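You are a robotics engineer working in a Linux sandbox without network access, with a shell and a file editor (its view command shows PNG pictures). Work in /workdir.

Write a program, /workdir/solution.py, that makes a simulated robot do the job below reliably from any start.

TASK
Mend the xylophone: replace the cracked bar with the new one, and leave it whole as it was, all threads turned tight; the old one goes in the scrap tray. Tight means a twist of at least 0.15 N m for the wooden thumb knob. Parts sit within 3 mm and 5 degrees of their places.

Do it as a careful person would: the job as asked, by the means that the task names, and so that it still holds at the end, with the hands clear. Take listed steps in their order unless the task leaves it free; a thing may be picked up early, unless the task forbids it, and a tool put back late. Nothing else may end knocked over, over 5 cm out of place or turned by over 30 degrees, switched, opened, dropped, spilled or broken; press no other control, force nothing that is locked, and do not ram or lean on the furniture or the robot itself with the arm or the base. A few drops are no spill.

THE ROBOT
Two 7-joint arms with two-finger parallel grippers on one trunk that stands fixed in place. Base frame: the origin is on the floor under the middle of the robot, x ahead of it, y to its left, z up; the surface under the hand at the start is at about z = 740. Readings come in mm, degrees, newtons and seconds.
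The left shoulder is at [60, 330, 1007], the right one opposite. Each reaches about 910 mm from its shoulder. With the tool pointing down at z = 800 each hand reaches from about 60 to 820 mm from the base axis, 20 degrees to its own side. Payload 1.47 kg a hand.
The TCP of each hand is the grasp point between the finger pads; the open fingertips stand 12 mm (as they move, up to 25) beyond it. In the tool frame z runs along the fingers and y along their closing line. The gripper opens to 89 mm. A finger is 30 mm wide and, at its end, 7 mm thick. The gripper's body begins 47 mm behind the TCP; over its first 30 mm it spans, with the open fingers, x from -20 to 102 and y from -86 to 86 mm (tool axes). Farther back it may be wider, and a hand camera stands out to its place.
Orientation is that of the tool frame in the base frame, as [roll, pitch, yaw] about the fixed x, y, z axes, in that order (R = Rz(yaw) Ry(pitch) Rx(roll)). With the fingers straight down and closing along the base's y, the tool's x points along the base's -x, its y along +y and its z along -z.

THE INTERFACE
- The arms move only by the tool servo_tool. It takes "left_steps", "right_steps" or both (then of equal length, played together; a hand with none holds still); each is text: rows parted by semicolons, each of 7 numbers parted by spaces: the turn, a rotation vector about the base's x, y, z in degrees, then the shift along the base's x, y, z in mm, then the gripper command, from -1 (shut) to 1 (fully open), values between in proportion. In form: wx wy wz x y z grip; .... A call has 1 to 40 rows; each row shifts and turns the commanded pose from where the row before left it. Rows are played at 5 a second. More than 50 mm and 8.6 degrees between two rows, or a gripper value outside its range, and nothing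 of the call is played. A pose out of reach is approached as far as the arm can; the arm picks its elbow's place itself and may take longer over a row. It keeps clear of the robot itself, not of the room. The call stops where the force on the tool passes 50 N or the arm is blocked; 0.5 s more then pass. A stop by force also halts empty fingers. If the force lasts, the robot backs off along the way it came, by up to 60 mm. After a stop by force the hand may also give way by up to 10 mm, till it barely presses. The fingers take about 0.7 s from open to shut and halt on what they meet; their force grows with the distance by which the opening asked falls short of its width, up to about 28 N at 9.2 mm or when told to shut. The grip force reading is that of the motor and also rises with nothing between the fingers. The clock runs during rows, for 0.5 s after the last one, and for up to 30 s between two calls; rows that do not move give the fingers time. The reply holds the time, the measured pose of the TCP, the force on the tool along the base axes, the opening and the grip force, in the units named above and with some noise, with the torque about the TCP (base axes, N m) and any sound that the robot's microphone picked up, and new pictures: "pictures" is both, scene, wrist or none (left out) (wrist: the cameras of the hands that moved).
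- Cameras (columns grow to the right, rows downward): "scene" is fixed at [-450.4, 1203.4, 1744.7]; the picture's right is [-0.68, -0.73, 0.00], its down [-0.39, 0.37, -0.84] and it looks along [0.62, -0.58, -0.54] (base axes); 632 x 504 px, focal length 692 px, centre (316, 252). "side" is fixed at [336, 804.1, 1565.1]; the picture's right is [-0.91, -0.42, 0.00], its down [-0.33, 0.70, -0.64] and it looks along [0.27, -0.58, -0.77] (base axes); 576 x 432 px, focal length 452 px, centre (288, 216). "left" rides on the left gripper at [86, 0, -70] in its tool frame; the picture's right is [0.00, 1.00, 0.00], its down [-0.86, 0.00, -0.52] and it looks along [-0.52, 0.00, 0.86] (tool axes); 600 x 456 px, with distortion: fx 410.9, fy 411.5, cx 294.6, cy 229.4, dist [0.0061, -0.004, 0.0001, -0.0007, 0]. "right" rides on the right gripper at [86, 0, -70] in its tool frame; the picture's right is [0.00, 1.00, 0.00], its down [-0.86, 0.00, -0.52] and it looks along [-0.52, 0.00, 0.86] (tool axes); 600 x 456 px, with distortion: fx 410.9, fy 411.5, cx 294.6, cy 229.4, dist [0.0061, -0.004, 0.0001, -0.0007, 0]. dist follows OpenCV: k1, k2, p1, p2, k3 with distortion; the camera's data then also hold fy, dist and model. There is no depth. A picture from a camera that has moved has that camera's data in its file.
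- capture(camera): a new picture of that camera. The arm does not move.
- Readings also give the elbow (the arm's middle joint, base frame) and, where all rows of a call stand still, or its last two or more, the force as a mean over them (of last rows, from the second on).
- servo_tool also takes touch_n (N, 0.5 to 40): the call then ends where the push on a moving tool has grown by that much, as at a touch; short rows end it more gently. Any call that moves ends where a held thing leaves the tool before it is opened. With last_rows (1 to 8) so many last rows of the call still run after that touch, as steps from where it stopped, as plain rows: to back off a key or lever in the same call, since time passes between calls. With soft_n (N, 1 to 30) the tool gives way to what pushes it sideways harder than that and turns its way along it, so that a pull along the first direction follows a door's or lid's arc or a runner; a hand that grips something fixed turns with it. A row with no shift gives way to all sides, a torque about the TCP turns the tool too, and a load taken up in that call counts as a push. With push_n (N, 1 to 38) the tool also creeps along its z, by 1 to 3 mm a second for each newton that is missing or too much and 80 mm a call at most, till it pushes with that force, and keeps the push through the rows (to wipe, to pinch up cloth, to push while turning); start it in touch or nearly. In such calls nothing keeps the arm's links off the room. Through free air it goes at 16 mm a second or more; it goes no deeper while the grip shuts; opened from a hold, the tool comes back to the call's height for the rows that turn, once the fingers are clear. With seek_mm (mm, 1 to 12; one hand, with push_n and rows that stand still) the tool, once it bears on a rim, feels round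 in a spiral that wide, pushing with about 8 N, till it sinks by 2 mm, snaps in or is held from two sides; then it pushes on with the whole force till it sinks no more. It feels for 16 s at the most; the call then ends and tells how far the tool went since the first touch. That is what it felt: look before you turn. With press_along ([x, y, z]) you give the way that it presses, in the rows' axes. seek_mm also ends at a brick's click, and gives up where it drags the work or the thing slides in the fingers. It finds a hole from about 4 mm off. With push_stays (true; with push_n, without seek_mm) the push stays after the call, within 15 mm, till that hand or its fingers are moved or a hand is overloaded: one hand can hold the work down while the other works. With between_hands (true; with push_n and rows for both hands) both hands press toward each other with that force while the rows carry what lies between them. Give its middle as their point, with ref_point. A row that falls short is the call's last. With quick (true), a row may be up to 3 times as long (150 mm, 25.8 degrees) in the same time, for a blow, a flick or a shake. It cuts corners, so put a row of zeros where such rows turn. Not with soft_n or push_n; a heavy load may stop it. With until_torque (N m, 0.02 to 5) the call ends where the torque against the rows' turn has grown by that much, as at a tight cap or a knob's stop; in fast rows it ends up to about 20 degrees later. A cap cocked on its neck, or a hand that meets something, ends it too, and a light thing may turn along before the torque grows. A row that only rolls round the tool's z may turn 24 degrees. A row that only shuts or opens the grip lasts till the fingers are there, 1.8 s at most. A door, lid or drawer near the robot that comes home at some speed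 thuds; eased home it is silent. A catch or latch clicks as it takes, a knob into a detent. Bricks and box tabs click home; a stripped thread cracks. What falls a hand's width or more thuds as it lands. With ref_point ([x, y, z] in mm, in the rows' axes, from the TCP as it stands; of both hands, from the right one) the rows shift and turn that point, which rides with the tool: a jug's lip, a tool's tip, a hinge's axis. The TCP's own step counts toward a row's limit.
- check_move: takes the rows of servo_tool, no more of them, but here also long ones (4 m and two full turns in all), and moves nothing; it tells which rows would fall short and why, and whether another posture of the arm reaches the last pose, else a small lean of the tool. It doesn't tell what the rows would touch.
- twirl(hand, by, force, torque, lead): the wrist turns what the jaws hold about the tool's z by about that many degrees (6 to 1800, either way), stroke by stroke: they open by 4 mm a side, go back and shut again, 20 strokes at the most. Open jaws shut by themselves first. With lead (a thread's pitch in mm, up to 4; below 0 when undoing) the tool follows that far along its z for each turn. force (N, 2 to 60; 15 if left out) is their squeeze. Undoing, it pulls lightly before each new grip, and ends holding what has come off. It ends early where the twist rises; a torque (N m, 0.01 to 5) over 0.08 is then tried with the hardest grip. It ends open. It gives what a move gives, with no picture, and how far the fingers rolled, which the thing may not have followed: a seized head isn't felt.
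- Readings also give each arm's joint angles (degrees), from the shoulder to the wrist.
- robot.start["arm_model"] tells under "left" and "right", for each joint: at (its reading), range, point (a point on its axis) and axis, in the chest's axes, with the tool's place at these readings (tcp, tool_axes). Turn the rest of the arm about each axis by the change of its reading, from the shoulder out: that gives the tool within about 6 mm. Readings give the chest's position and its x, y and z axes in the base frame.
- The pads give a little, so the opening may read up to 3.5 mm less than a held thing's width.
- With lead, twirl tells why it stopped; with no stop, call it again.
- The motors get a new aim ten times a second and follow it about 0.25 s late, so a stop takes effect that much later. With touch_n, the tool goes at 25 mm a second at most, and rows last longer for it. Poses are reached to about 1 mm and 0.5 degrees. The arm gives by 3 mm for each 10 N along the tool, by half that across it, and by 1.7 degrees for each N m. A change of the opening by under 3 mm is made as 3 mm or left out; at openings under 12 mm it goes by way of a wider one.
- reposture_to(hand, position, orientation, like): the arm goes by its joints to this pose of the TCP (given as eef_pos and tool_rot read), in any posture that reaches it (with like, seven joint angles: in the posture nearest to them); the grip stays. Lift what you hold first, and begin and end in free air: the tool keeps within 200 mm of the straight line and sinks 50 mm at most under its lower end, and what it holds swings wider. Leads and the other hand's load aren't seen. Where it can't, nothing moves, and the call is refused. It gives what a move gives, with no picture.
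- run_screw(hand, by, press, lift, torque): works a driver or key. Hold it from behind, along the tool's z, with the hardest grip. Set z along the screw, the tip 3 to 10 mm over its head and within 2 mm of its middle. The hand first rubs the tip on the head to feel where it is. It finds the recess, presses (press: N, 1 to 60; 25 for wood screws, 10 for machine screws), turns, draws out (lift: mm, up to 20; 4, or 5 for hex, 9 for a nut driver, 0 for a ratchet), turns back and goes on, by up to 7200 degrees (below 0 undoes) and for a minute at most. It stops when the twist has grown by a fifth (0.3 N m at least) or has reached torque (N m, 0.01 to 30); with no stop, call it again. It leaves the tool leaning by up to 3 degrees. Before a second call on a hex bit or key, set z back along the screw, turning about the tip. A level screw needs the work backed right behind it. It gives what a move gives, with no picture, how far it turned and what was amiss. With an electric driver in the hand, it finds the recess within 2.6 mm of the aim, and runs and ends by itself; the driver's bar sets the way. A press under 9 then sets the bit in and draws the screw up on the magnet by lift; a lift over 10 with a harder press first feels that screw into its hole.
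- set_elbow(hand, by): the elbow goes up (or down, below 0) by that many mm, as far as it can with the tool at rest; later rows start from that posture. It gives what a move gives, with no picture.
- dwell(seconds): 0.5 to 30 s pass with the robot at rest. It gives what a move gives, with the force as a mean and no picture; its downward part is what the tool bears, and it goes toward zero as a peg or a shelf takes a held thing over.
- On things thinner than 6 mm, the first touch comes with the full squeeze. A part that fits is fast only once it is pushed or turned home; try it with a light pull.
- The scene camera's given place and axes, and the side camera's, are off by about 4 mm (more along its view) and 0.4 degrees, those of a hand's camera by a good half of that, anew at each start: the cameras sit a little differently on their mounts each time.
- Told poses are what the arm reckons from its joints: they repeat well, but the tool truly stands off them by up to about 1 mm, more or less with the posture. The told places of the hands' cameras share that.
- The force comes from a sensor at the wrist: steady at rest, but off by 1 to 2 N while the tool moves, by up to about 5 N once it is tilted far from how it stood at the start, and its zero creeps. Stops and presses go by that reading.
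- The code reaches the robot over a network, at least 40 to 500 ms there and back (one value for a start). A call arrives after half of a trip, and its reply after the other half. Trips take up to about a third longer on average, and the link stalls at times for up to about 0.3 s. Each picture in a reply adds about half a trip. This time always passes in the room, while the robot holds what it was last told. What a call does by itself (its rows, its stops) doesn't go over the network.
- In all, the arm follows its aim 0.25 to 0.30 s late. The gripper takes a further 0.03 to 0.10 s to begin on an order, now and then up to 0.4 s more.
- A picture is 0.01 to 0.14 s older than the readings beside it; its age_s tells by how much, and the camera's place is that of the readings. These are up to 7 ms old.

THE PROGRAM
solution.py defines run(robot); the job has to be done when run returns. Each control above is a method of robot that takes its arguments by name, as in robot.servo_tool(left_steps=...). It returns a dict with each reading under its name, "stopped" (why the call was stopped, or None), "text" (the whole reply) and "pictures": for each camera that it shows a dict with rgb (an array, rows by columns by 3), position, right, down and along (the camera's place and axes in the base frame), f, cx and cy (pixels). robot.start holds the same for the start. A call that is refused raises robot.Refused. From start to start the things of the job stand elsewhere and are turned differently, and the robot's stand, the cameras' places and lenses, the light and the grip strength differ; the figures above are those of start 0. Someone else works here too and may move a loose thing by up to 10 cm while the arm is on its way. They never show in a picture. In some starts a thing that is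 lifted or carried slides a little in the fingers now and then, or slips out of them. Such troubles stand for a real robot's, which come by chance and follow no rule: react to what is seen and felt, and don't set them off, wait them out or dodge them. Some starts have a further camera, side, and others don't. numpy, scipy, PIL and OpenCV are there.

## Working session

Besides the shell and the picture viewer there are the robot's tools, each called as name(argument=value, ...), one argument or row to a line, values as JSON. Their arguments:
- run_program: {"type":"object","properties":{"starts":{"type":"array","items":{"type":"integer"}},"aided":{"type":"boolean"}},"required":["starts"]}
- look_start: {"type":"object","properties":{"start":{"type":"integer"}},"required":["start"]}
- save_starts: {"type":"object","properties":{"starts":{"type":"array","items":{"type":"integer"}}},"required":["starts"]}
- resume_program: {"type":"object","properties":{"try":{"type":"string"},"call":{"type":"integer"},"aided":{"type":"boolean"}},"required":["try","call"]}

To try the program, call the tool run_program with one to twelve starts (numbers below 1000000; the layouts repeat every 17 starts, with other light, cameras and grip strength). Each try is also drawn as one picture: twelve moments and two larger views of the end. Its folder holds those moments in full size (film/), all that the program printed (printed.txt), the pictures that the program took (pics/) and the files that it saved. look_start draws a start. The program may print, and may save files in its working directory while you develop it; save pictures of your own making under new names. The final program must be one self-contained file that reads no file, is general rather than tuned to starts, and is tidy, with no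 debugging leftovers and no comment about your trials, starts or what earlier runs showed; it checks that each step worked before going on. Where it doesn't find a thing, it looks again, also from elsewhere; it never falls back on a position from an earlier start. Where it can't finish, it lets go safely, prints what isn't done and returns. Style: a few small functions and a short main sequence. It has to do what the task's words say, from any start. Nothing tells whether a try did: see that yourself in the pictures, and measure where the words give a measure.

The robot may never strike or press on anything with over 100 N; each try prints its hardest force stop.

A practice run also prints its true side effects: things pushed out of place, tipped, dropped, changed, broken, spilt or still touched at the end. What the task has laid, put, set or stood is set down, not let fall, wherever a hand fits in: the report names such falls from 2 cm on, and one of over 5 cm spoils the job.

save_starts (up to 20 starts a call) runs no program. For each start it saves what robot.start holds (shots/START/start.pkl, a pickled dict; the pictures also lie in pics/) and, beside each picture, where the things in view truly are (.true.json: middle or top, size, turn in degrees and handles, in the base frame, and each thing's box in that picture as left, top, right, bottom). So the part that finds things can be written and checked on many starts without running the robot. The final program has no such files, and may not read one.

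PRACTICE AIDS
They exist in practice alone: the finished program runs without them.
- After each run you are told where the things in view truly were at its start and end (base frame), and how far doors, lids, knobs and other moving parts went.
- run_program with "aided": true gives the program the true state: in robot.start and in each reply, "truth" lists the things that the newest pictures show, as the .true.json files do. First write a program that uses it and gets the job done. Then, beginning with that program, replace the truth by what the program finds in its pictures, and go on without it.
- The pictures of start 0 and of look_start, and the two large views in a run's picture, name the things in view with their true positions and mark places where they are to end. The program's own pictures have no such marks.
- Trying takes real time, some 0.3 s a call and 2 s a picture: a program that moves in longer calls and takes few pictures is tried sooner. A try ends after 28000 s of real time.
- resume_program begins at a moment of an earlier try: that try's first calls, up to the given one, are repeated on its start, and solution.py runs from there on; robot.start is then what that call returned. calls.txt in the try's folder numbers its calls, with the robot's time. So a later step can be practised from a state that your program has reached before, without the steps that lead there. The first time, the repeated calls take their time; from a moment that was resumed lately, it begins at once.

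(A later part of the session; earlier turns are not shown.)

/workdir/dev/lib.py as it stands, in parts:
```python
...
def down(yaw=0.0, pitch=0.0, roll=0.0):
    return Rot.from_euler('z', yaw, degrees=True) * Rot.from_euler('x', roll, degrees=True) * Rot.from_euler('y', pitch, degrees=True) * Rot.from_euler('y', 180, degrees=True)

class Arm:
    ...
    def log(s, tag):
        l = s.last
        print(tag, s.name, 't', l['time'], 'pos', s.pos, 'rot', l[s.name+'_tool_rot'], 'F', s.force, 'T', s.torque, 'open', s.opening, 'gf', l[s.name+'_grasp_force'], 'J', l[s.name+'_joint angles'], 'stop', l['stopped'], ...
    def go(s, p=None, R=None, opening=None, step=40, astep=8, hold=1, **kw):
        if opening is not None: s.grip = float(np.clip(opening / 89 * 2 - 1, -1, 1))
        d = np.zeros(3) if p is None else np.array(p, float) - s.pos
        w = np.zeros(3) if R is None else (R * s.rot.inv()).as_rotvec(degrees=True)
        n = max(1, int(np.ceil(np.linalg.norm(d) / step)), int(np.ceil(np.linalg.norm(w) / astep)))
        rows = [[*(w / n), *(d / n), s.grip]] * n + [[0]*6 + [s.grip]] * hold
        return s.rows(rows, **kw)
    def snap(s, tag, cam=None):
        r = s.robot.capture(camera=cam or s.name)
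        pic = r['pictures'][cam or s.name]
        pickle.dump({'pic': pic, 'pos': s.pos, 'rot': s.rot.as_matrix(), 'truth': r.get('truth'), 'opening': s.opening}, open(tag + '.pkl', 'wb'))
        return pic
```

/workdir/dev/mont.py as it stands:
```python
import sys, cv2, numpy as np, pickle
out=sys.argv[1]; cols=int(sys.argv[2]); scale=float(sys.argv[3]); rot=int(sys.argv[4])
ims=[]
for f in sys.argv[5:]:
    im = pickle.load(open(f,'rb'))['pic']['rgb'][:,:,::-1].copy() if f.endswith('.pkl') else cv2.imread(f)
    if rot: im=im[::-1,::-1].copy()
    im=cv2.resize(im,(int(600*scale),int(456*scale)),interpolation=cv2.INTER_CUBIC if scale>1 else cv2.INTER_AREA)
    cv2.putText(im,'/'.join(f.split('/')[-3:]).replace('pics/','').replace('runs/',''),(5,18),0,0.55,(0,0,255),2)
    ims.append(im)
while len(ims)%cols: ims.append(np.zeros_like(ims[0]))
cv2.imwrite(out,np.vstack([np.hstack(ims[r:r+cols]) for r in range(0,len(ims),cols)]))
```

View /workdir/dev/a.jpg

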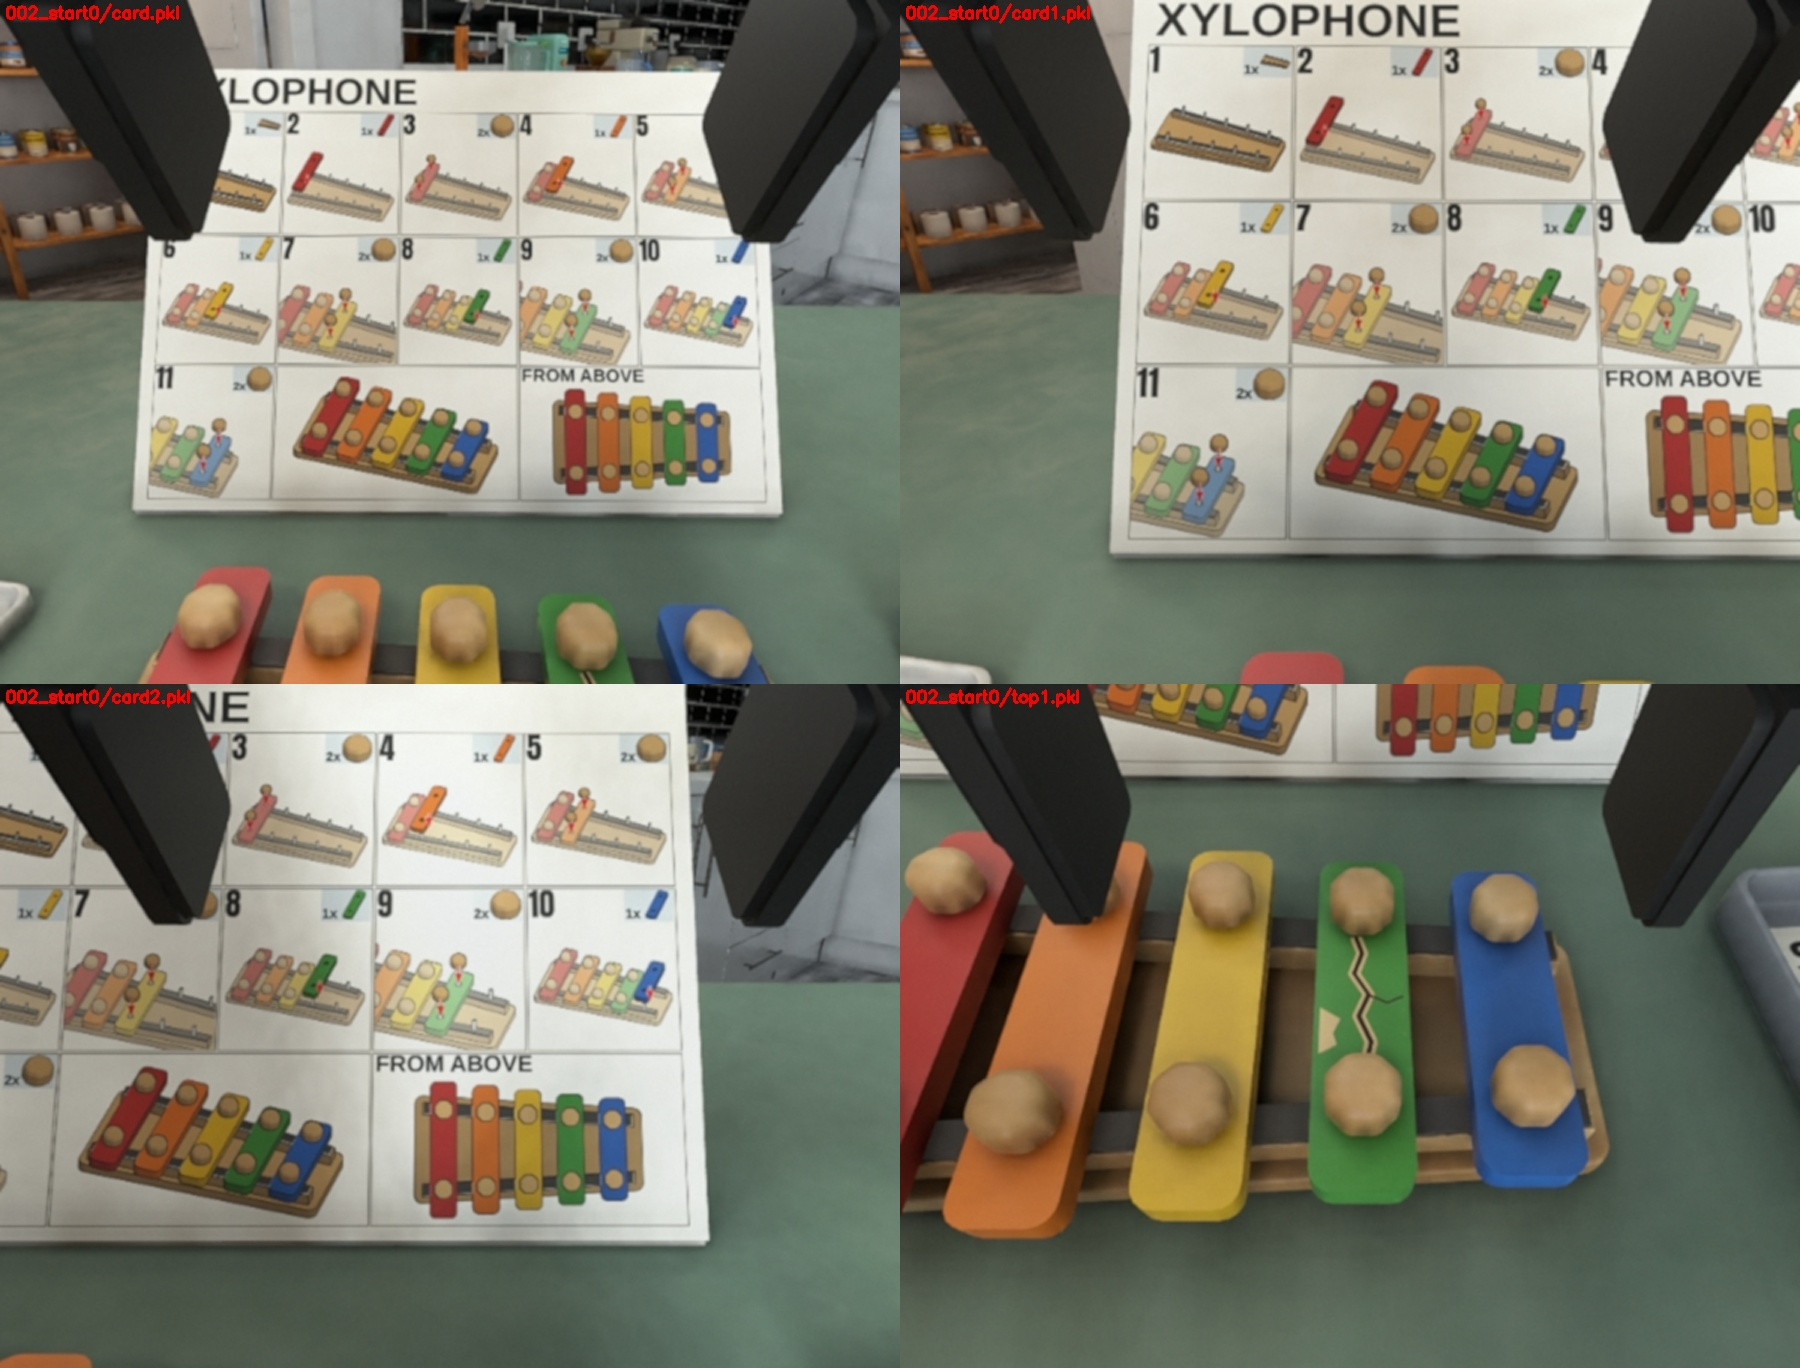

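View /workdir/dev/b.jpg

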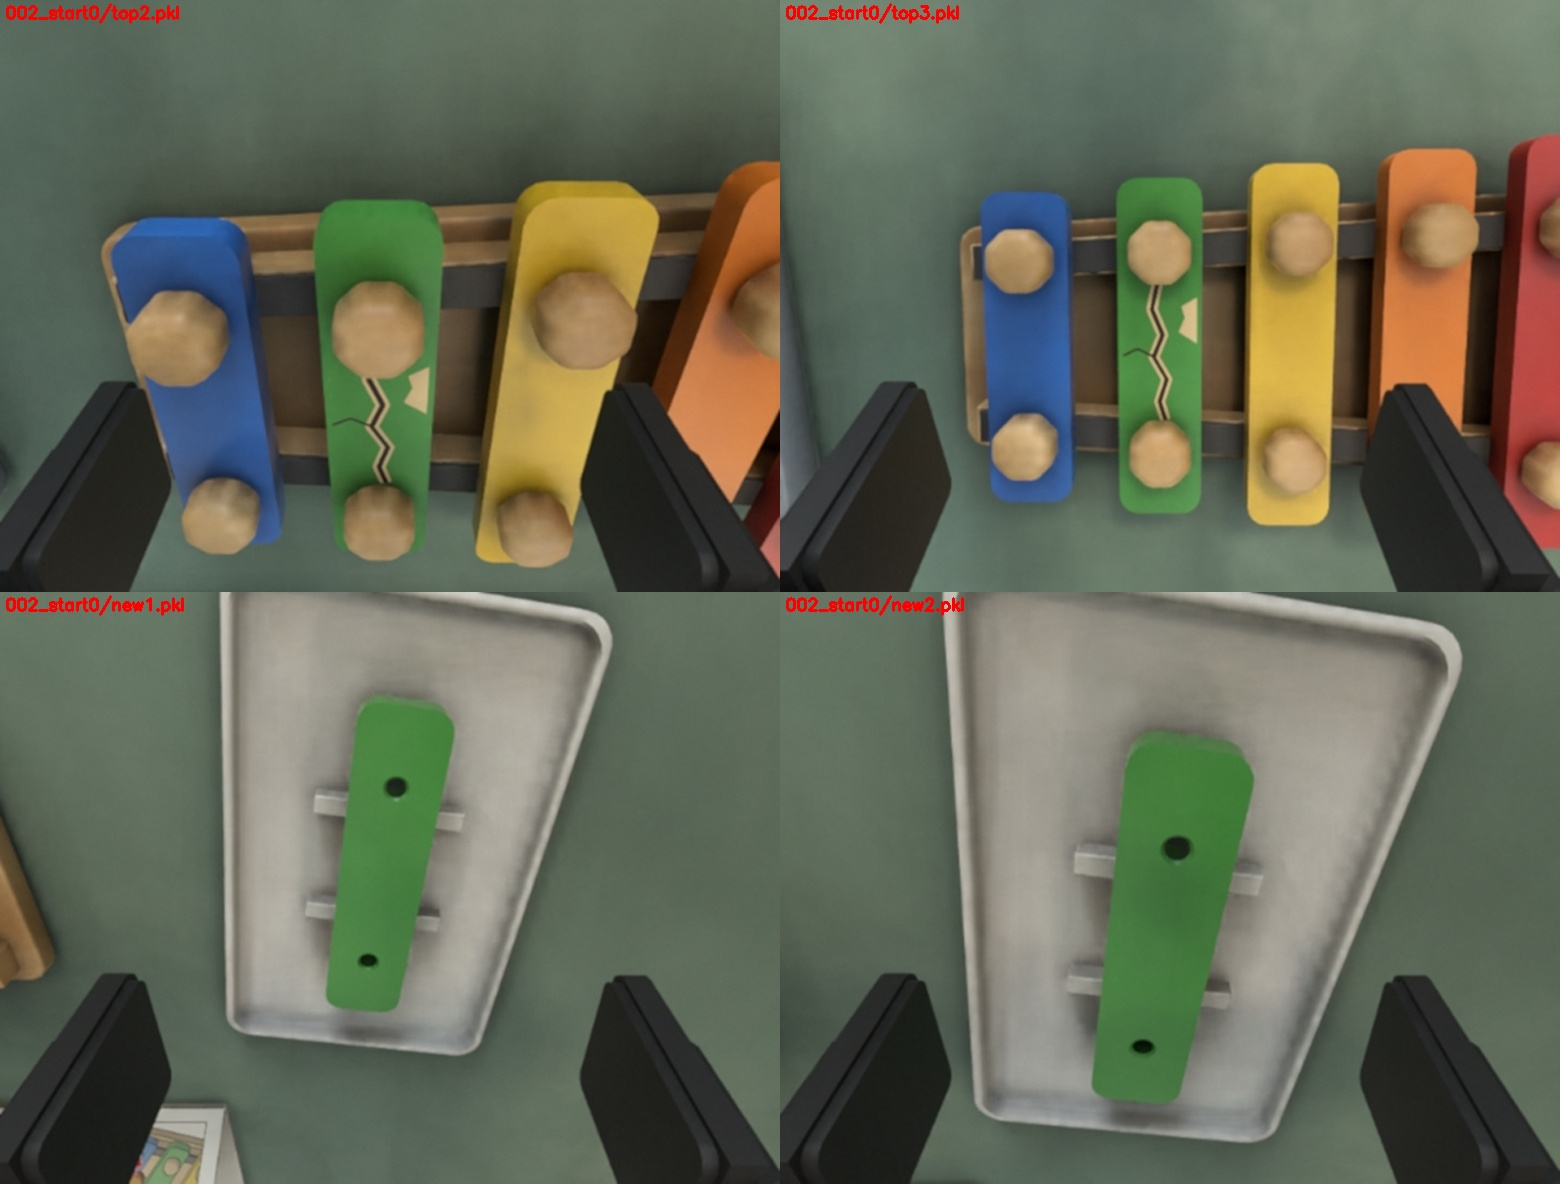

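```bash
cd /workdir; cat > dev/e2.py <<'EOF'
def knobs(r):
    return [(t['name'][:6], t['centre'], t['yaw'], t['tilt'], t['foot_top_z']) for t in r.get('truth') or [] if abs(t['centre'][1]-201)<20 or 'xylo' in t['name']]
def run(robot):
    L = Arm(robot, 'left'); R = Arm(robot, 'right')
    R.go([350, -300, 1000], down(0))
    L.last = R.last
    for op in (89, 45, 34, 25, 0):
        L.go([490, 330, 790], down(0), opening=op, hold=5)
        L.go([490, 330, 735], touch_n=3, step=2, hold=0)
        L.last = robot.dwell(seconds=0.5); L.log('touch %d' % op)
    L.go([490, 330, 850], down(0), opening=36)
    L.go([600, 201, 850], down(0))
    L.snap('above')
    L.go([600, 201, 809], down(0), touch_n=5)
    L.snap('at'); L.snap('at_side', 'side')
    for i in range(6):
        L.last = robot.twirl(hand='left', by=-180, force=20, lead=-1.0, torque=0.6); L.log('twirl')
        print(L.last['text'].split('chest axes')[-1], [l for l in L.last['text'].split('\n') if ':' not in l[:22]])
        r = robot.capture(camera='side'); print(knobs(r))
        L.snap('tw%d' % i)
        if L.opening < 26: break
EOF
cat dev/lib.py dev/e2.py > solution.py
```

```text
(no output)
```

run_program(
  starts=[0],
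  aided=true,
)

```text
start 0: the program ran to its end; ended at 176 s after 40 calls; force stops 0; side effects: none; picture: runs/003_start0/film.png
truly, at the start (base frame, mm): toy xylophone middle [641.0, 255.0, 765.0], turned -90.0 degrees; red bar middle [641.0, 363.0, 776.0], turned -90.0 degrees; orange bar middle [641.0, 309.0, 776.0], turned -90.0 degrees; yellow bar middle [641.0, 255.0, 776.0], turned -90.0 degrees; new bar middle [647.0, 558.0, 758.0], turned -98.0 degrees; blue bar middle [641.0, 147.0, 776.0], turned -90.0 degrees; wooden thumb knob middle [591.0, 363.0, 790.0], turned -90.0 degrees; wooden thumb knob middle [690.0, 363.0, 790.0], turned -90.0 degrees; wooden thumb knob middle [594.0, 309.0, 790.0], turned -90.0 degrees; wooden thumb knob middle [687.0, 309.0, 790.0], turned -90.0 degrees; wooden thumb knob middle [597.0, 255.0, 790.0], turned -90.0 degrees; wooden thumb knob middle [684.0, 255.0, 790.0], turned -90.0 degrees; wooden thumb knob middle [600.0, 201.0, 790.0], turned -90.0 degrees; wooden thumb knob middle [681.0, 201.0, 790.0], turned -90.0 degrees; wooden thumb knob middle [603.0, 147.0, 790.0], turned -90.0 degrees; wooden thumb knob middle [678.0, 147.0, 790.0], turned -90.0 degrees
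truly, at the end (base frame, mm): toy xylophone middle [640.0, 254.0, 765.0], turned -90.0 degrees; red bar middle [640.0, 362.0, 776.0], turned -90.0 degrees; orange bar middle [640.0, 308.0, 776.0], turned -90.0 degrees; yellow bar middle [640.0, 254.0, 776.0], turned -90.0 degrees; new bar middle [647.0, 558.0, 758.0], turned -98.0 degrees; blue bar middle [640.0, 146.0, 776.0], turned -90.0 degrees; wooden thumb knob middle [590.0, 362.0, 790.0], turned -90.0 degrees; wooden thumb knob middle [690.0, 362.0, 790.0], turned -90.0 degrees; wooden thumb knob middle [593.0, 308.0, 790.0], turned -90.0 degrees; wooden thumb knob middle [687.0, 308.0, 790.0], turned -90.0 degrees; wooden thumb knob middle [596.0, 254.0, 790.0], turned -90.0 degrees; wooden thumb knob middle [683.0, 254.0, 790.0], turned -90.0 degrees; wooden thumb knob middle [599.0, 200.0, 793.0], turned -91.0 degrees; wooden thumb knob middle [680.0, 200.0, 790.0], turned -90.0 degrees; wooden thumb knob middle [603.0, 146.0, 790.0], turned -90.0 degrees; wooden thumb knob middle [677.0, 146.0, 790.0], turned -90.0 degrees
eft t 91.8 pos [599.7 200.3 809.9] rot [-180.0, 0.3, 179.5] F [ 0.1  0.4 -0.2] T [-0.06  0.01  0.  ] open 37.9 gf 0.0 J [-108.4, -64.6, 102.1, 102.6, 67.0, 73.5, 154.5] stop None {'fingers rolled': -180.0, 'strokes': 2}
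: [[1.0, 0.0, 0.0], [0.0, 1.0, 0.0], [0.0, 0.0, 1.0]]
fingers rolled: -180.0
strokes: 2 []
[('toy xy', [640.0, 254.0, 765.0], -90.0, 0, [740.0, 790.0]), ('wooden', [600.0, 200.0, 791.0], -91.0, 0, [783.0, 800.0]), ('wooden', [681.0, 200.0, 790.0], -90.0, 0, [782.0, 799.0])]
twirl left t 112.7 pos [600.4 200.3 810.5] rot [179.9, 0.2, 179.6] F [ 0.   0.2 -0.3] T [-0.02  0.    0.  ] open 37.9 gf 0.0 J [-108.2, -66.5, 100.6, 102.2, 68.5, 75.4, 154.2] stop None {'fingers rolled': -180.0, 'strokes': 2}
: [[1.0, 0.0, 0.0], [0.0, 1.0, 0.0], [0.0, 0.0, 1.0]]
fingers rolled: -180.0
strokes: 2 []
[('toy xy', [640.0, 254.0, 765.0], -90.0, 0, [740.0, 790.0]), ('wooden', [600.0, 200.0, 792.0], 89.0, 0, [783.0, 800.0]), ('wooden', [681.0, 200.0, 790.0], -90.0, 0, [782.0, 799.0])]
twirl left t 133.5 pos [599.9 199.9 810.7] rot [179.8, 0.0, 179.6] F [ 0.   0.1 -0.3] T [-0.02  0.    0.  ] open 37.9 gf 0.0 J [-108.0, -67.5, 99.8, 102.0, 69.3, 76.5, 154.1] stop None {'fingers rolled': -180.0, 'strokes': 2}
: [[1.0, 0.0, 0.0], [0.0, 1.0, 0.0], [0.0, 0.0, 1.0]]
fingers rolled: -180.0
strokes: 2 []
[('toy xy', [640.0, 254.0, 765.0], -90.0, 0, [740.0, 790.0]), ('wooden', [600.0, 200.0, 792.0], -91.0, 0, [784.0, 801.0]), ('wooden', [681.0, 200.0, 790.0], -90.0, 0, [782.0, 799.0])]
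twirl left t 154.1 pos [599.8 200.1 811.3] rot [-180.0, 0.0, 179.8] F [ 0.2  0.1 -0.3] T [-0.02  0.04  0.  ] open 37.9 gf 0.0 J [-107.9, -67.9, 99.4, 102.1, 69.8, 76.9, 153.9] stop None {'fingers rolled': -180.0, 'strokes': 2}
: [[1.0, 0.0, 0.0], [0.0, 1.0, 0.0], [0.0, 0.0, 1.0]]
fingers rolled: -180.0
strokes: 2 []
[('toy xy', [640.0, 254.0, 765.0], -90.0, 0, [740.0, 790.0]), ('wooden', [600.0, 200.0, 793.0], 89.0, 0, [784.0, 801.0]), ('wooden', [680.0, 200.0, 790.0], -90.0, 0, [782.0, 799.0])]
twirl left t 174.9 pos [599.5 200.4 812.2] rot [-180.0, 0.0, 179.8] F [-0.1  0.2 -0.4] T [-0.03 -0.01  0.  ] open 37.9 gf 0.0 J [-107.8, -68.0, 99.1, 102.1, 70.0, 77.2, 153.8] stop None {'fingers rolled': -180.0, 'strokes': 2}
: [[1.0, 0.0, 0.0], [0.0, 1.0, 0.0], [0.0, 0.0, 1.0]]
fingers rolled: -180.0
strokes: 2 []
[('toy xy', [640.0, 254.0, 765.0], -90.0, 0, [740.0, 790.0]), ('wooden', [599.0, 200.0, 793.0], -91.0, 0, [785.0, 802.0]), ('wooden', [680.0, 200.0, 790.0], -90.0, 0, [782.0, 799.0])]
```

```bash
cd /workdir; R=runs/003_start0; grep -E "^touch|^twirl" $R/printed.txt | cut -c1-200 | head -7; sed -n 17,20p $R/printed.txt | cut -c1-220; python3 dev/mont.py dev/a.jpg 2 1.2 0 $R/above.pkl $R/at.pkl $R/tw5.pkl $R/at_side.pkl
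```

```text
touch 89 left t 13.5 pos [489.7 330.6 752.2] rot [-180.0, 0.0, -179.9] F [0.  0.1 0.1] T [-0.01  0.01  0.  ] open 88.8 gf 0.1 J [-110.0, -45.5, 111.1, 132.2, 62.5, 48.6, 137.1] stop None {}
touch 45 left t 21.1 pos [490.2 329.8 763.7] rot [-180.0, -0.1, -180.0] F [-0.1  0.1 -0.1] T [ 0.   -0.01  0.01] open 44.4 gf 0.1 J [-108.4, -44.9, 108.8, 132.3, 60.9, 50.0, 138.0] stop None {}
touch 34 left t 28.6 pos [490.  329.6 764.8] rot [-180.0, -0.1, -180.0] F [0.  0.2 0.1] T [-0.02 -0.01  0.01] open 33.6 gf 0.1 J [-108.0, -45.1, 108.4, 132.3, 61.0, 50.2, 138.0] stop None {}
touch 25 left t 36.0 pos [490.  329.9 765.5] rot [180.0, 0.2, -179.9] F [0.1 0.2 0. ] T [-0.04  0.02  0.01] open 24.8 gf 0.0 J [-107.7, -45.2, 108.1, 132.5, 61.4, 50.2, 137.8] stop None {}
touch 0 left t 43.4 pos [490.1 330.3 764.2] rot [180.0, 0.2, -179.9] F [ 0.2  0.3 -0.1] T [-0.05  0.03  0.01] open 0.0 gf 22.8 J [-107.8, -45.5, 108.1, 132.5, 61.7, 50.3, 137.6] stop None {}
twirl left t 71.4 pos [600.1 200.6 809.4] rot [-179.9, 0.0, 179.7] F [ 0.   0.2 -0.1] T [-0.03 -0.01  0.01] open 37.9 gf 0.1 J [-109.7, -61.2, 105.1, 102.6, 63.7, 70.9, 155.9] stop None {'fingers roll
twirl left t 91.8 pos [599.7 200.3 809.9] rot [-180.0, 0.3, 179.5] F [ 0.1  0.4 -0.2] T [-0.06  0.01  0.  ] open 37.9 gf 0.0 J [-108.4, -64.6, 102.1, 102.6, 67.0, 73.5, 154.5] stop None {'fingers roll
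rows left t 45.2 pos [489.5 330.6 850. ] rot [-180.0, -0.3, 179.8] F [ 0.2  0.3 -0.4] T [-0.05  0.02  0.01] open 36.0 gf 0.0 J [-97.0, -41.6, 91.1, 131.0, 49.8, 60.2, 143.6] stop None {}
rows left t 47.3 pos [600.3 200.3 850.1] rot [179.8, 0.1, 179.9] F [0.  0.4 0. ] T [-0.06  0.    0.  ] open 36.0 gf 0.0 J [-110.2, -51.6, 107.4, 102.1, 53.0, 68.7, 160.8] stop None {}
rows left t 50.7 pos [600.3 200.8 808.7] rot [-179.8, -0.1, 179.8] F [ 0.1  0.2 -0.1] T [-0.04  0.02  0.01] open 36.0 gf 0.0 J [-112.2, -54.7, 111.3, 103.1, 57.0, 65.4, 158.8] stop None {}
twirl left t 71.4 pos [600.1 200.6 809.4] rot [-179.9, 0.0, 179.7] F [ 0.   0.2 -0.1] T [-0.03 -0.01  0.01] open 37.9 gf 0.1 J [-109.7, -61.2, 105.1, 102.6, 63.7, 70.9, 155.9] stop None {'fingers rolled': -180.0, 'stroke
```

View /workdir/dev/a.jpg

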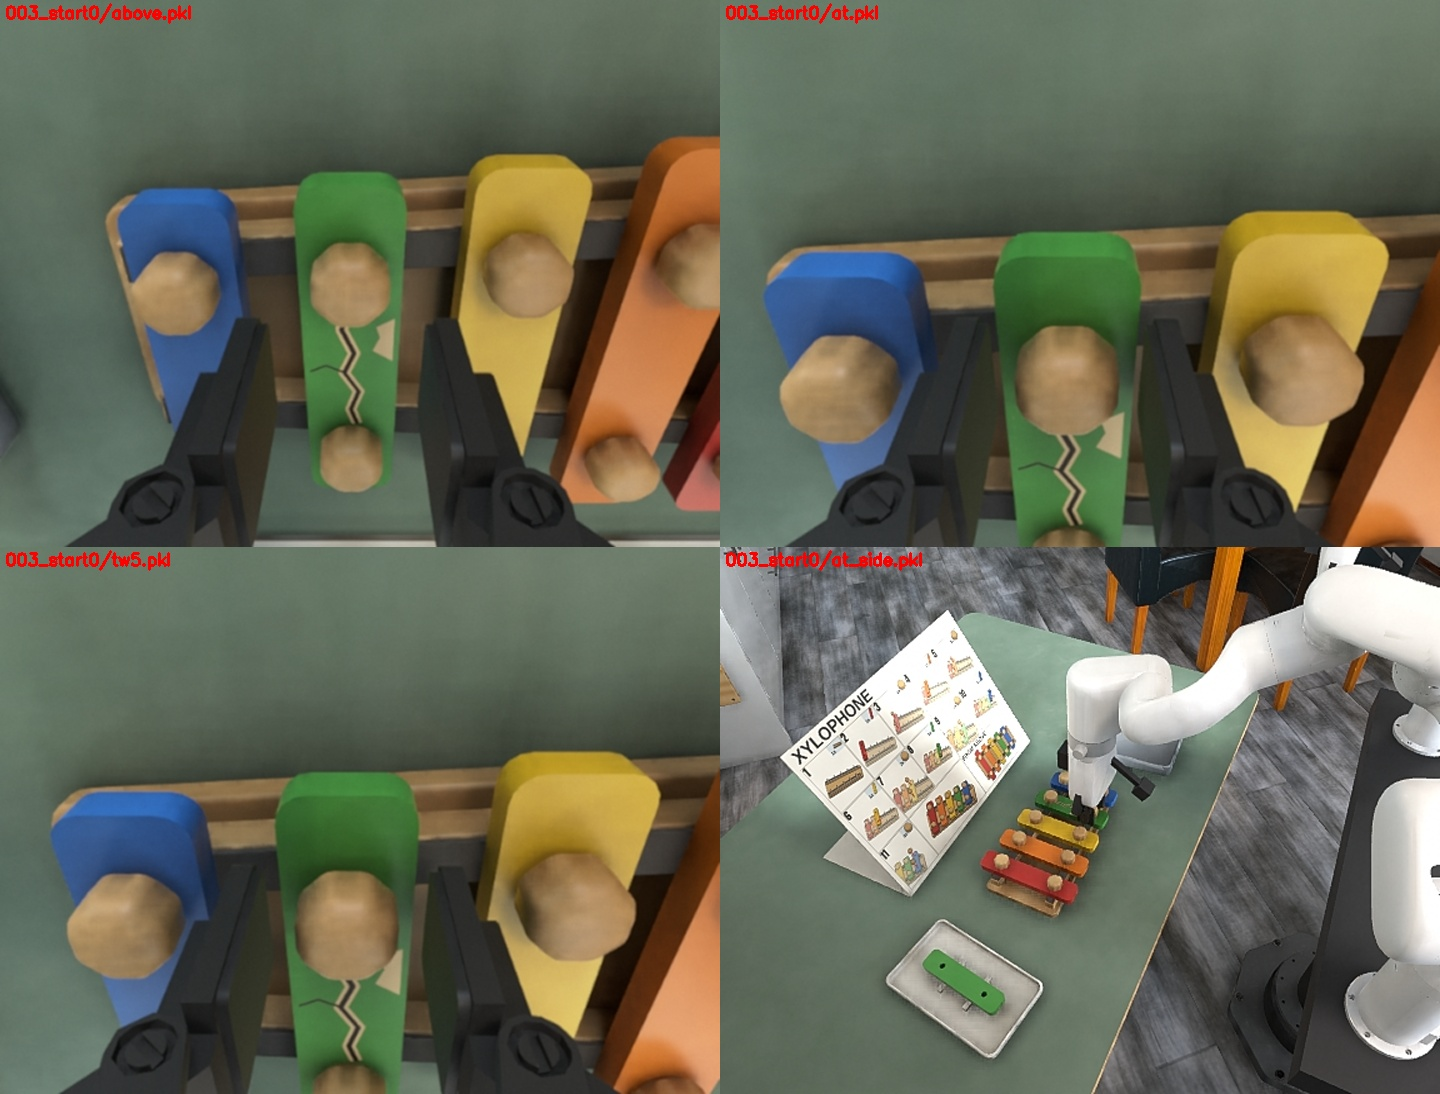

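```bash
cd /workdir; cat > dev/e3.py <<'EOF'
def knobs(r):
    return [(t['name'][:6], t['centre'], t['yaw'], t['tilt'], t['foot_top_z']) for t in r.get('truth') or [] if abs(t['centre'][1]-201)<20 or 'xylo' in t['name']]
def run(robot):
    L = Arm(robot, 'left')
    for i in range(3):
        L.last = robot.twirl(hand='left', by=-1800, force=20, lead=-1.0, torque=0.6); L.log('twirl')
        print(L.last['text'].split('chest axes')[-1])
        r = robot.capture(camera='side'); print(knobs(r))
        L.snap('tw%d' % i)
        if L.opening < 26: break
    L.grip = -1
    L.go(L.pos + [0, 0, 25]); L.snap('lift1')
    L.go(L.pos + [-30, 0, 25]); L.snap('lift2')
    L.go([580, 201, 850], down(0, -30)); L.snap('lift3')
    L.snap('side', 'side')
    r = robot.capture(camera='side'); print(knobs(r))
EOF
cat dev/lib.py dev/e3.py > solution.py
```

```text
(no output)
```

resume_program(
  try="003_start0",
  call=40,
  aided=true,
)

```text
start 0: the program ran to its end; ended at 291 s after 14 calls; force stops 0; side effects: wj green bar knob0 is still touched; picture: runs/004_start0/film.png
truly, at the start (base frame, mm): toy xylophone middle [641.0, 255.0, 765.0], turned -90.0 degrees; red bar middle [641.0, 363.0, 776.0], turned -90.0 degrees; orange bar middle [641.0, 309.0, 776.0], turned -90.0 degrees; yellow bar middle [641.0, 255.0, 776.0], turned -90.0 degrees; new bar middle [647.0, 558.0, 758.0], turned -98.0 degrees; blue bar middle [641.0, 147.0, 776.0], turned -90.0 degrees; wooden thumb knob middle [591.0, 363.0, 790.0], turned -90.0 degrees; wooden thumb knob middle [690.0, 363.0, 790.0], turned -90.0 degrees; wooden thumb knob middle [594.0, 309.0, 790.0], turned -90.0 degrees; wooden thumb knob middle [687.0, 309.0, 790.0], turned -90.0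 degrees; wooden thumb knob middle [597.0, 255.0, 790.0], turned -90.0 degrees; wooden thumb knob middle [684.0, 255.0, 790.0], turned -90.0 degrees; wooden thumb knob middle [600.0, 201.0, 790.0], turned -90.0 degrees; wooden thumb knob middle [681.0, 201.0, 790.0], turned -90.0 degrees; wooden thumb knob middle [603.0, 147.0, 790.0], turned -90.0 degrees; wooden thumb knob middle [678.0, 147.0, 790.0], turned -90.0 degrees
truly, at the end (base frame, mm): toy xylophone middle [639.0, 253.0, 765.0], turned -90.0 degrees; red bar middle [640.0, 361.0, 776.0], turned -90.0 degrees; orange bar middle [639.0, 307.0, 776.0], turned -90.0 degrees; yellow bar middle [639.0, 253.0, 776.0], turned -90.0 degrees; new bar middle [647.0, 558.0, 758.0], turned -98.0 degrees; blue bar middle [638.0, 145.0, 776.0], turned -90.0 degrees; wooden thumb knob middle [590.0, 362.0, 790.0], turned -90.0 degrees; wooden thumb knob middle [689.0, 361.0, 790.0], turned -90.0 degrees; wooden thumb knob middle [593.0, 308.0, 790.0], turned -90.0 degrees; wooden thumb knob middle [686.0, 307.0, 790.0], turned -90.0 degrees; wooden thumb knob middle [595.0, 254.0, 790.0], turned -90.0 degrees; wooden thumb knob middle [682.0, 253.0, 790.0], turned -90.0 degrees; wooden thumb knob middle [590.0, 201.0, 833.0], turned 88.0 degrees; wooden thumb knob middle [679.0, 199.0, 790.0], turned -90.0 degrees; wooden thumb knob middle [601.0, 146.0, 790.0], turned -90.0 degrees; wooden thumb knob middle [675.0, 145.0, 790.0], turned -90.0 degrees
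twirl left t 250.1 pos [598.6 200.1 815.1] rot [-179.8, 0.4, 179.1] F [0.  0.2 0. ] T [-0.03  0.    0.  ] open 37.9 gf 0.2 J [-107.3, -68.0, 98.5, 102.7, 70.3, 77.3, 153.0] stop None {'fingers rolled': -900.0, 'strokes': 6}
: [[1.0, 0.0, 0.0], [0.0, 1.0, 0.0], [0.0, 0.0, 1.0]]
fingers rolled: -900.0
strokes: 6
[('toy xy', [639.0, 254.0, 765.0], -90.0, 0, [740.0, 790.0]), ('wooden', [598.0, 200.0, 796.0], 87.0, 0, [787.0, 804.0]), ('wooden', [679.0, 199.0, 790.0], -90.0, 0, [782.0, 799.0])]
twirl left t 281.9 pos [598.6 200.1 821.4] rot [179.8, 0.3, 179.1] F [-0.1  0.  -0.1] T [ 0.   -0.01  0.01] open 24.8 gf 28.2 J [-107.1, -67.8, 97.9, 102.4, 69.5, 77.8, 153.3] stop it has come off its thread and is still held {'fingers rolled': -360.0, 'strokes': 3}
: [[1.0, 0.0, 0.0], [0.0, 1.0, 0.0], [0.0, 0.0, 1.0]]
fingers rolled: -360.0
strokes: 3
stopped: it has come off its thread and is still held
[('toy xy', [639.0, 253.0, 765.0], -90.0, 0, [740.0, 790.0]), ('wooden', [598.0, 200.0, 802.0], 87.0, 1, [793.0, 811.0]), ('wooden', [679.0, 199.0, 790.0], -90.0, 0, [782.0, 799.0])]
rows left t 284.4 pos [598.6 199.8 846.4] rot [179.8, 0.3, 179.1] F [ 0.1  0.4 -0.2] T [-0.07  0.01  0.01] open 24.8 gf 28.1 J [-106.8, -66.1, 95.7, 101.4, 67.3, 79.9, 154.1] stop None {}
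rows left t 286.4 pos [568.5 200.2 871. ] rot [179.8, 0.3, 179.1] F [0.  0.2 0.1] T [-0.03  0.    0.  ] open 24.8 gf 27.7 J [-100.3, -63.5, 91.1, 107.6, 64.8, 80.9, 153.5] stop None {}
rows left t 288.9 pos [580.3 201.1 849.9] rot [-179.6, 30.1, -179.7] F [-0.2  0.   0. ] T [ 0.   -0.01  0.01] open 24.8 gf 27.7 J [-82.9, -70.1, 93.1, 129.7, 95.7, 50.3, 140.7] stop None {}
[('toy xy', [639.0, 253.0, 765.0], -90.0, 0, [740.0, 790.0]), ('wooden', [590.0, 201.0, 833.0], 88.0, 30, [820.0, 847.0]), ('wooden', [679.0, 199.0, 790.0], -90.0, 0, [782.0, 799.0])]
```

```bash
cd /workdir; R=runs/004_start0; python3 dev/mont.py dev/a.jpg 2 1.2 0 $R/tw1.pkl $R/lift1.pkl $R/lift2.pkl $R/lift3.pkl
```

```text
(no output)
```

View /workdir/dev/a.jpg

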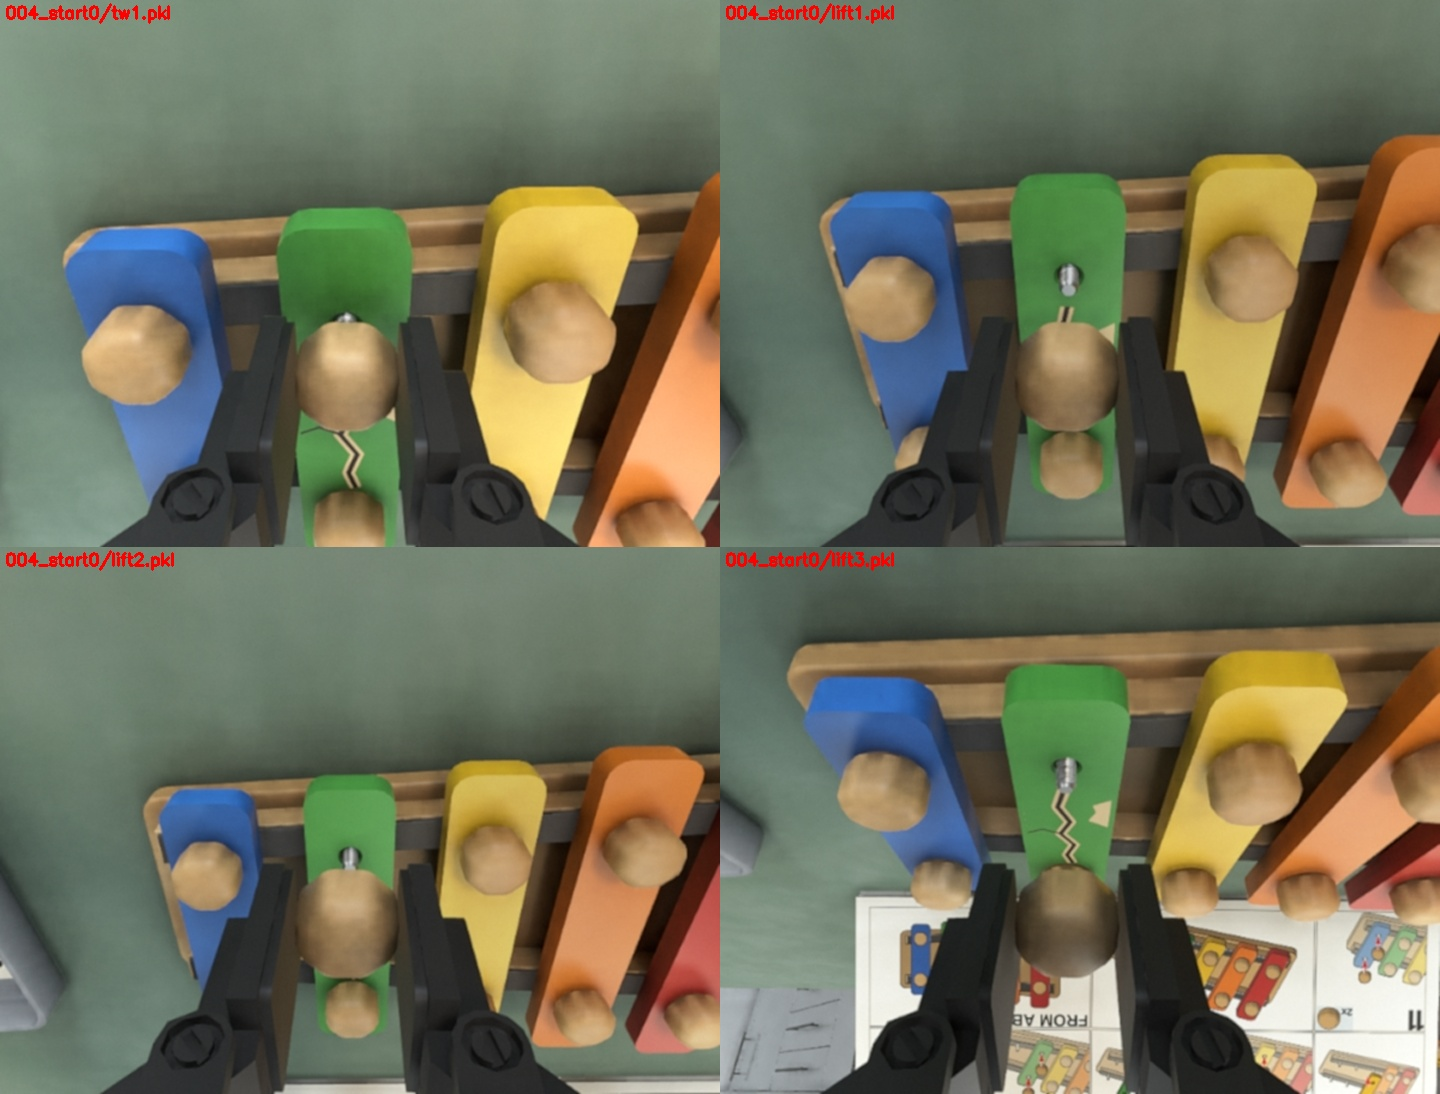

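```bash
cd /workdir; cat > dev/kin.py <<'EOF'
import numpy as np, pickle, json, glob
from scipy.spatial.transform import Rotation as Rot
from scipy.optimize import least_squares
def fk(m, q, allpts=False):
    R=np.eye(3); t=np.zeros(3); pts=[]
    for a,p,q0,qi in zip(m['axis'],m['point'],m['at'],q):
        a=np.array(a)/np.linalg.norm(a); p=np.array(p)
        pts.append(R@p+t)
        Ri=Rot.from_rotvec(a*np.radians(qi-q0)).as_matrix()
        t=t+R@(p-Ri@p); R=R@Ri
    tcp=R@np.array(m['tcp'])+t+[0,0,1007]; A=R@np.array(m['tool_axes']).T
    return (tcp,A,np.array(pts)+[0,0,1007]) if allpts else (tcp,A)
def truth(i):
    th={}
    for f in glob.glob(f'/workdir/shots/{i}/pics/*.true.json'):
        for t in json.load(open(f))['things']: th[(t['name'],tuple(t['centre']))]=t
    return list(th.values())
if __name__=='__main__':
    s=pickle.load(open('shots/0/start.pkl','rb'))
    for h in ('left','right'):
        m=s['arm_model'][h]; P=np.array(m['point'])
        print(h,[np.linalg.norm(P[a]-P[b]).round(1) for a,b in ((0,3),(3,4),(4,6))], np.array(m['tcp'])-P[5])
        for j4 in (-3,0,5,10,15,20,25,30,40,50,60):
            q=list(m['at']); q[3]=j4; p=fk(m,q,True)[2]; print(j4,np.linalg.norm(p[4]-p[0]).round(1),end='; ')
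        print()
    print(fk(s['arm_model']['left'],[-107.1, -67.8, 97.9, 102.4, 69.5, 77.8, 153.3]))
    for i in range(17):
        T=truth(i); x=[t for t in T if 'xylo' in t['name']][0]; nb=[t for t in T if 'new' in t['name']][0]
        a=np.radians(x['yaw']+90); u=np.array([np.cos(a),np.sin(a)]); v=np.array([-u[1],u[0]]); c=np.array(x['centre'][:2])
        g=c-54*v
        d=lambda p:(int(np.linalg.norm(p-[60,330])),int(np.linalg.norm(p-[60,-330])))
        print(i,'near',d(g-40.3*u),'far',d(g+40.3*u),'bar',d(g),'new',d(np.array(nb['centre'][:2])),'scrap~',d(c+[-10,-303]))
        s=pickle.load(open(f'shots/{i}/start.pkl','rb')); print('      ',s['left_joint angles'],s['right_joint angles'])
EOF
python3 dev/kin.py
```

```text
left [np.float64(297.6), np.float64(351.2), np.float64(123.2)] [  67.1   35.9 -246.7]
-3 632.4; 0 636.0; 5 640.9; 10 644.7; 15 647.3; 20 648.6; 25 648.7; 30 647.6; 40 641.7; 50 630.9; 60 615.4; 
right [np.float64(297.7), np.float64(351.1), np.float64(123.3)] [  57.8   50.  -246.7]
-3 632.4; 0 636.0; 5 641.0; 10 644.7; 15 647.3; 20 648.6; 25 648.7; 30 647.6; 40 641.7; 50 630.9; 60 615.3; 
(array([598.38119419, 200.2562527 , 820.88563502]), array([[-0.99985939,  0.01606826,  0.00506343],
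       [ 0.01608625,  0.99986591,  0.00357033],
       [-0.00500394,  0.0036516 , -0.99998123]]))
0 near (555, 757) far (634, 817) bar (595, 787) new (629, 1064) scrap~ (684, 636)
       [-52.4, -23.6, 27.8, 118.9, 10.8, 82.3, 152.0] [22.7, 15.4, 17.5, 93.5, -4.9, 71.7, -138.9]
1 near (651, 675) far (724, 745) bar (687, 710) new (609, 923) scrap~ (821, 615)
       [50.9, -14.6, -24.8, 126.1, -6.5, 67.3, -150.9] [65.7, -23.5, -37.5, 123.0, -14.5, 76.5, -145.9]
2 near (629, 578) far (696, 650) bar (662, 614) new (542, 837) scrap~ (823, 536)
       [48.3, -11.9, -21.0, 122.1, -4.5, 69.2, -150.6] [89.6, -40.2, -48.8, 115.8, -29.1, 92.8, -133.1]
3 near (591, 663) far (668, 723) bar (629, 693) new (584, 936) scrap~ (767, 585)
       [72.0, -26.8, -40.7, 117.2, -17.2, 84.0, -143.6] [33.5, -5.5, -4.1, 119.3, -0.5, 66.2, -150.6]
4 near (542, 609) far (613, 673) bar (577, 641) new (522, 902) scrap~ (721, 519)
       [103.2, -44.7, -69.1, 118.5, -41.4, 83.2, -132.6] [49.5, -15.8, -11.0, 112.9, -3.0, 82.8, -140.8]
5 near (604, 666) far (677, 733) bar (641, 699) new (574, 924) scrap~ (772, 587)
       [87.4, -43.9, -62.1, 124.3, -38.1, 82.0, -140.0] [64.9, -13.2, -34.8, 116.5, -7.8, 74.6, -147.1]
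6 near (622, 714) far (697, 781) bar (659, 747) new (623, 991) scrap~ (776, 630)
       [70.4, -32.4, -39.3, 119.0, -19.9, 87.3, -143.3] [64.6, -12.1, -33.8, 111.6, -6.8, 78.5, -147.2]
7 near (639, 627) far (708, 698) bar (673, 662) new (551, 861) scrap~ (821, 575)
       [58.7, -27.8, -32.6, 123.7, -14.7, 80.6, -148.3] [65.4, -26.5, -37.4, 123.8, -16.0, 78.2, -145.8]
8 near (555, 757) far (634, 817) bar (595, 787) new (598, 1038) scrap~ (684, 636)
       [92.8, -46.8, -71.6, 105.3, -43.8, 92.4, -153.5] [35.5, -11.1, 3.4, 111.2, 0.7, 79.9, -141.2]
9 near (604, 666) far (677, 733) bar (641, 699) new (581, 940) scrap~ (772, 587)
       [59.8, -29.8, -22.5, 121.5, -11.0, 86.3, -139.3] [66.5, -16.4, -37.6, 122.5, -10.5, 71.0, -146.6]
10 near (651, 675) far (724, 745) bar (687, 710) new (620, 941) scrap~ (821, 615)
       [95.5, -39.1, -55.4, 119.8, -31.5, 85.8, -130.2] [57.5, -10.4, -27.4, 114.0, -5.0, 75.2, -148.5]
11 near (531, 560) far (599, 625) bar (565, 592) new (467, 837) scrap~ (724, 476)
       [61.7, -34.6, -34.4, 122.8, -18.7, 86.9, -146.7] [93.6, -35.7, -52.8, 114.5, -27.6, 89.0, -132.8]
12 near (556, 659) far (630, 723) bar (593, 691) new (559, 942) scrap~ (721, 563)
       [87.8, -42.8, -47.2, 117.1, -29.9, 94.3, -133.1] [34.7, -10.6, 4.5, 114.5, 0.8, 76.1, -141.0]
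13 near (642, 764) far (719, 830) bar (681, 797) new (664, 1030) scrap~ (782, 674)
       [73.3, -24.4, -54.4, 121.1, -20.7, 74.8, -152.9] [26.4, -3.9, 4.1, 114.3, 0.3, 69.4, -149.5]
14 near (531, 560) far (599, 625) bar (565, 592) new (473, 852) scrap~ (724, 476)
       [72.5, -24.3, -42.2, 121.0, -16.3, 78.0, -143.5] [46.4, -16.4, -8.8, 115.8, -2.5, 80.5, -141.6]
15 near (639, 627) far (708, 698) bar (673, 662) new (566, 877) scrap~ (821, 575)
       [71.9, -27.2, -40.7, 118.2, -17.4, 83.4, -143.5] [66.1, -19.3, -37.7, 122.9, -12.2, 72.9, -146.3]
16 near (604, 666) far (677, 733) bar (641, 699) new (565, 923) scrap~ (772, 587)
       [88.3, -42.9, -62.8, 124.1, -37.8, 81.1, -139.9] [66.8, -16.0, -38.4, 124.8, -10.6, 68.2, -146.7]
```

```bash
cd /workdir; cat > dev/geo.py <<'EOF'
import numpy as np, cv2, pickle
def ray(p, uv):
    K=np.array([[p['f'],0,p['cx']],[0,p.get('fy',p['f']),p['cy']],[0,0,1]])
    n=cv2.undistortPoints(np.array(uv,float).reshape(-1,1,2),K,np.array(p.get('dist',np.zeros(5)),float)).reshape(-1,2)
    return n[:,:1]*p['right']+n[:,1:]*p['down']+p['along']
def onz(p,uv,z):
    d=ray(p,uv); return p['position']+d*((z-p['position'][2])/d[:,2:3])
def proj(p,X):
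    R=np.array([p['right'],p['down'],p['along']]); c=(np.array(X,float).reshape(-1,3)-p['position'])@R.T
    K=np.array([[p['f'],0,p['cx']],[0,p.get('fy',p['f']),p['cy']],[0,0,1]])
    return cv2.projectPoints(c,np.zeros(3),np.zeros(3),K,np.array(p.get('dist',np.zeros(5)),float))[0].reshape(-1,2)
def tri(obs):
    A=np.zeros((3,3)); b=np.zeros(3)
    for p,uv in obs:
        d=ray(p,uv)[0]; d/=np.linalg.norm(d); M=np.eye(3)-np.outer(d,d); A+=M; b+=M@p['position']
    return np.linalg.solve(A,b)
EOF
python3 -c "
import sys; sys.path.insert(0,'dev')
from geo import *
s=pickle.load(open('shots/0/start.pkl','rb'))['pictures']
c=pickle.load(open('runs/002_start0/card.pkl','rb'))['pic']
f=lambda u,v:(599-u/1.5,455-v/1.5)
print(onz(c,[f(135,513),f(782,515)],742))
print('top left', tri([(s['side'],(49,167)),(s['scene'],(145,170))]))
print('top right', tri([(s['side'],(183,50)),(c,f(735,70))]))
for i in range(17):
    P=pickle.load(open(f'shots/{i}/start.pkl','rb'))['pictures']
    out=[]
    for h in ('left','right'):
        im=P[h]['rgb'].astype(float); col=cv2.blur(im,(15,1))[:,300]
        g=col[:,1]-col[:,0]
        v=[k for k in range(0,280) if (g[k:k+12]>2).all() and (col[k:k+12,1]>col[k:k+12,2]+5).all()]
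        out.append(onz(P[h],[(300,v[0])],740)[0].round() if v and v[0]>3 else None)
    print(i,out)
"

```

```text
[[808.40891284 462.56045597 742.        ]
 [808.82229962  43.29432673 742.        ]]
top left [970.85905859 455.61484019 999.84491491]
top right [ 955.7773377    54.30223356 1010.924703  ]
0 [array([408., 448., 740.]), None]
1 [array([447., 170., 740.]), array([ 446., -188.,  740.])]
2 [array([375., 154., 740.]), array([ 374., -210.,  740.])]
3 [array([414., 205., 740.]), array([ 413., -109.,  740.])]
4 [None, array([338., -89., 740.])]
5 [array([411., 284., 740.]), array([ 415., -138.,  740.])]
6 [array([448., 232., 740.]), array([ 445., -131.,  740.])]
7 [array([409., 226., 740.]), array([ 411., -200.,  740.])]
8 [None, array([412., -58., 740.])]
9 [array([417., 170., 740.]), array([ 408., -155.,  740.])]
10 [array([446., 197., 740.]), array([ 446., -126.,  740.])]
11 [None, None]
12 [array([377., 234., 740.]), array([379., -55., 740.])]
13 [array([485., 270., 740.]), array([481., -91., 740.])]
14 [None, None]
15 [array([411., 205., 740.]), array([ 415., -169.,  740.])]
16 [array([412., 280., 740.]), array([ 411., -156.,  740.])]
```

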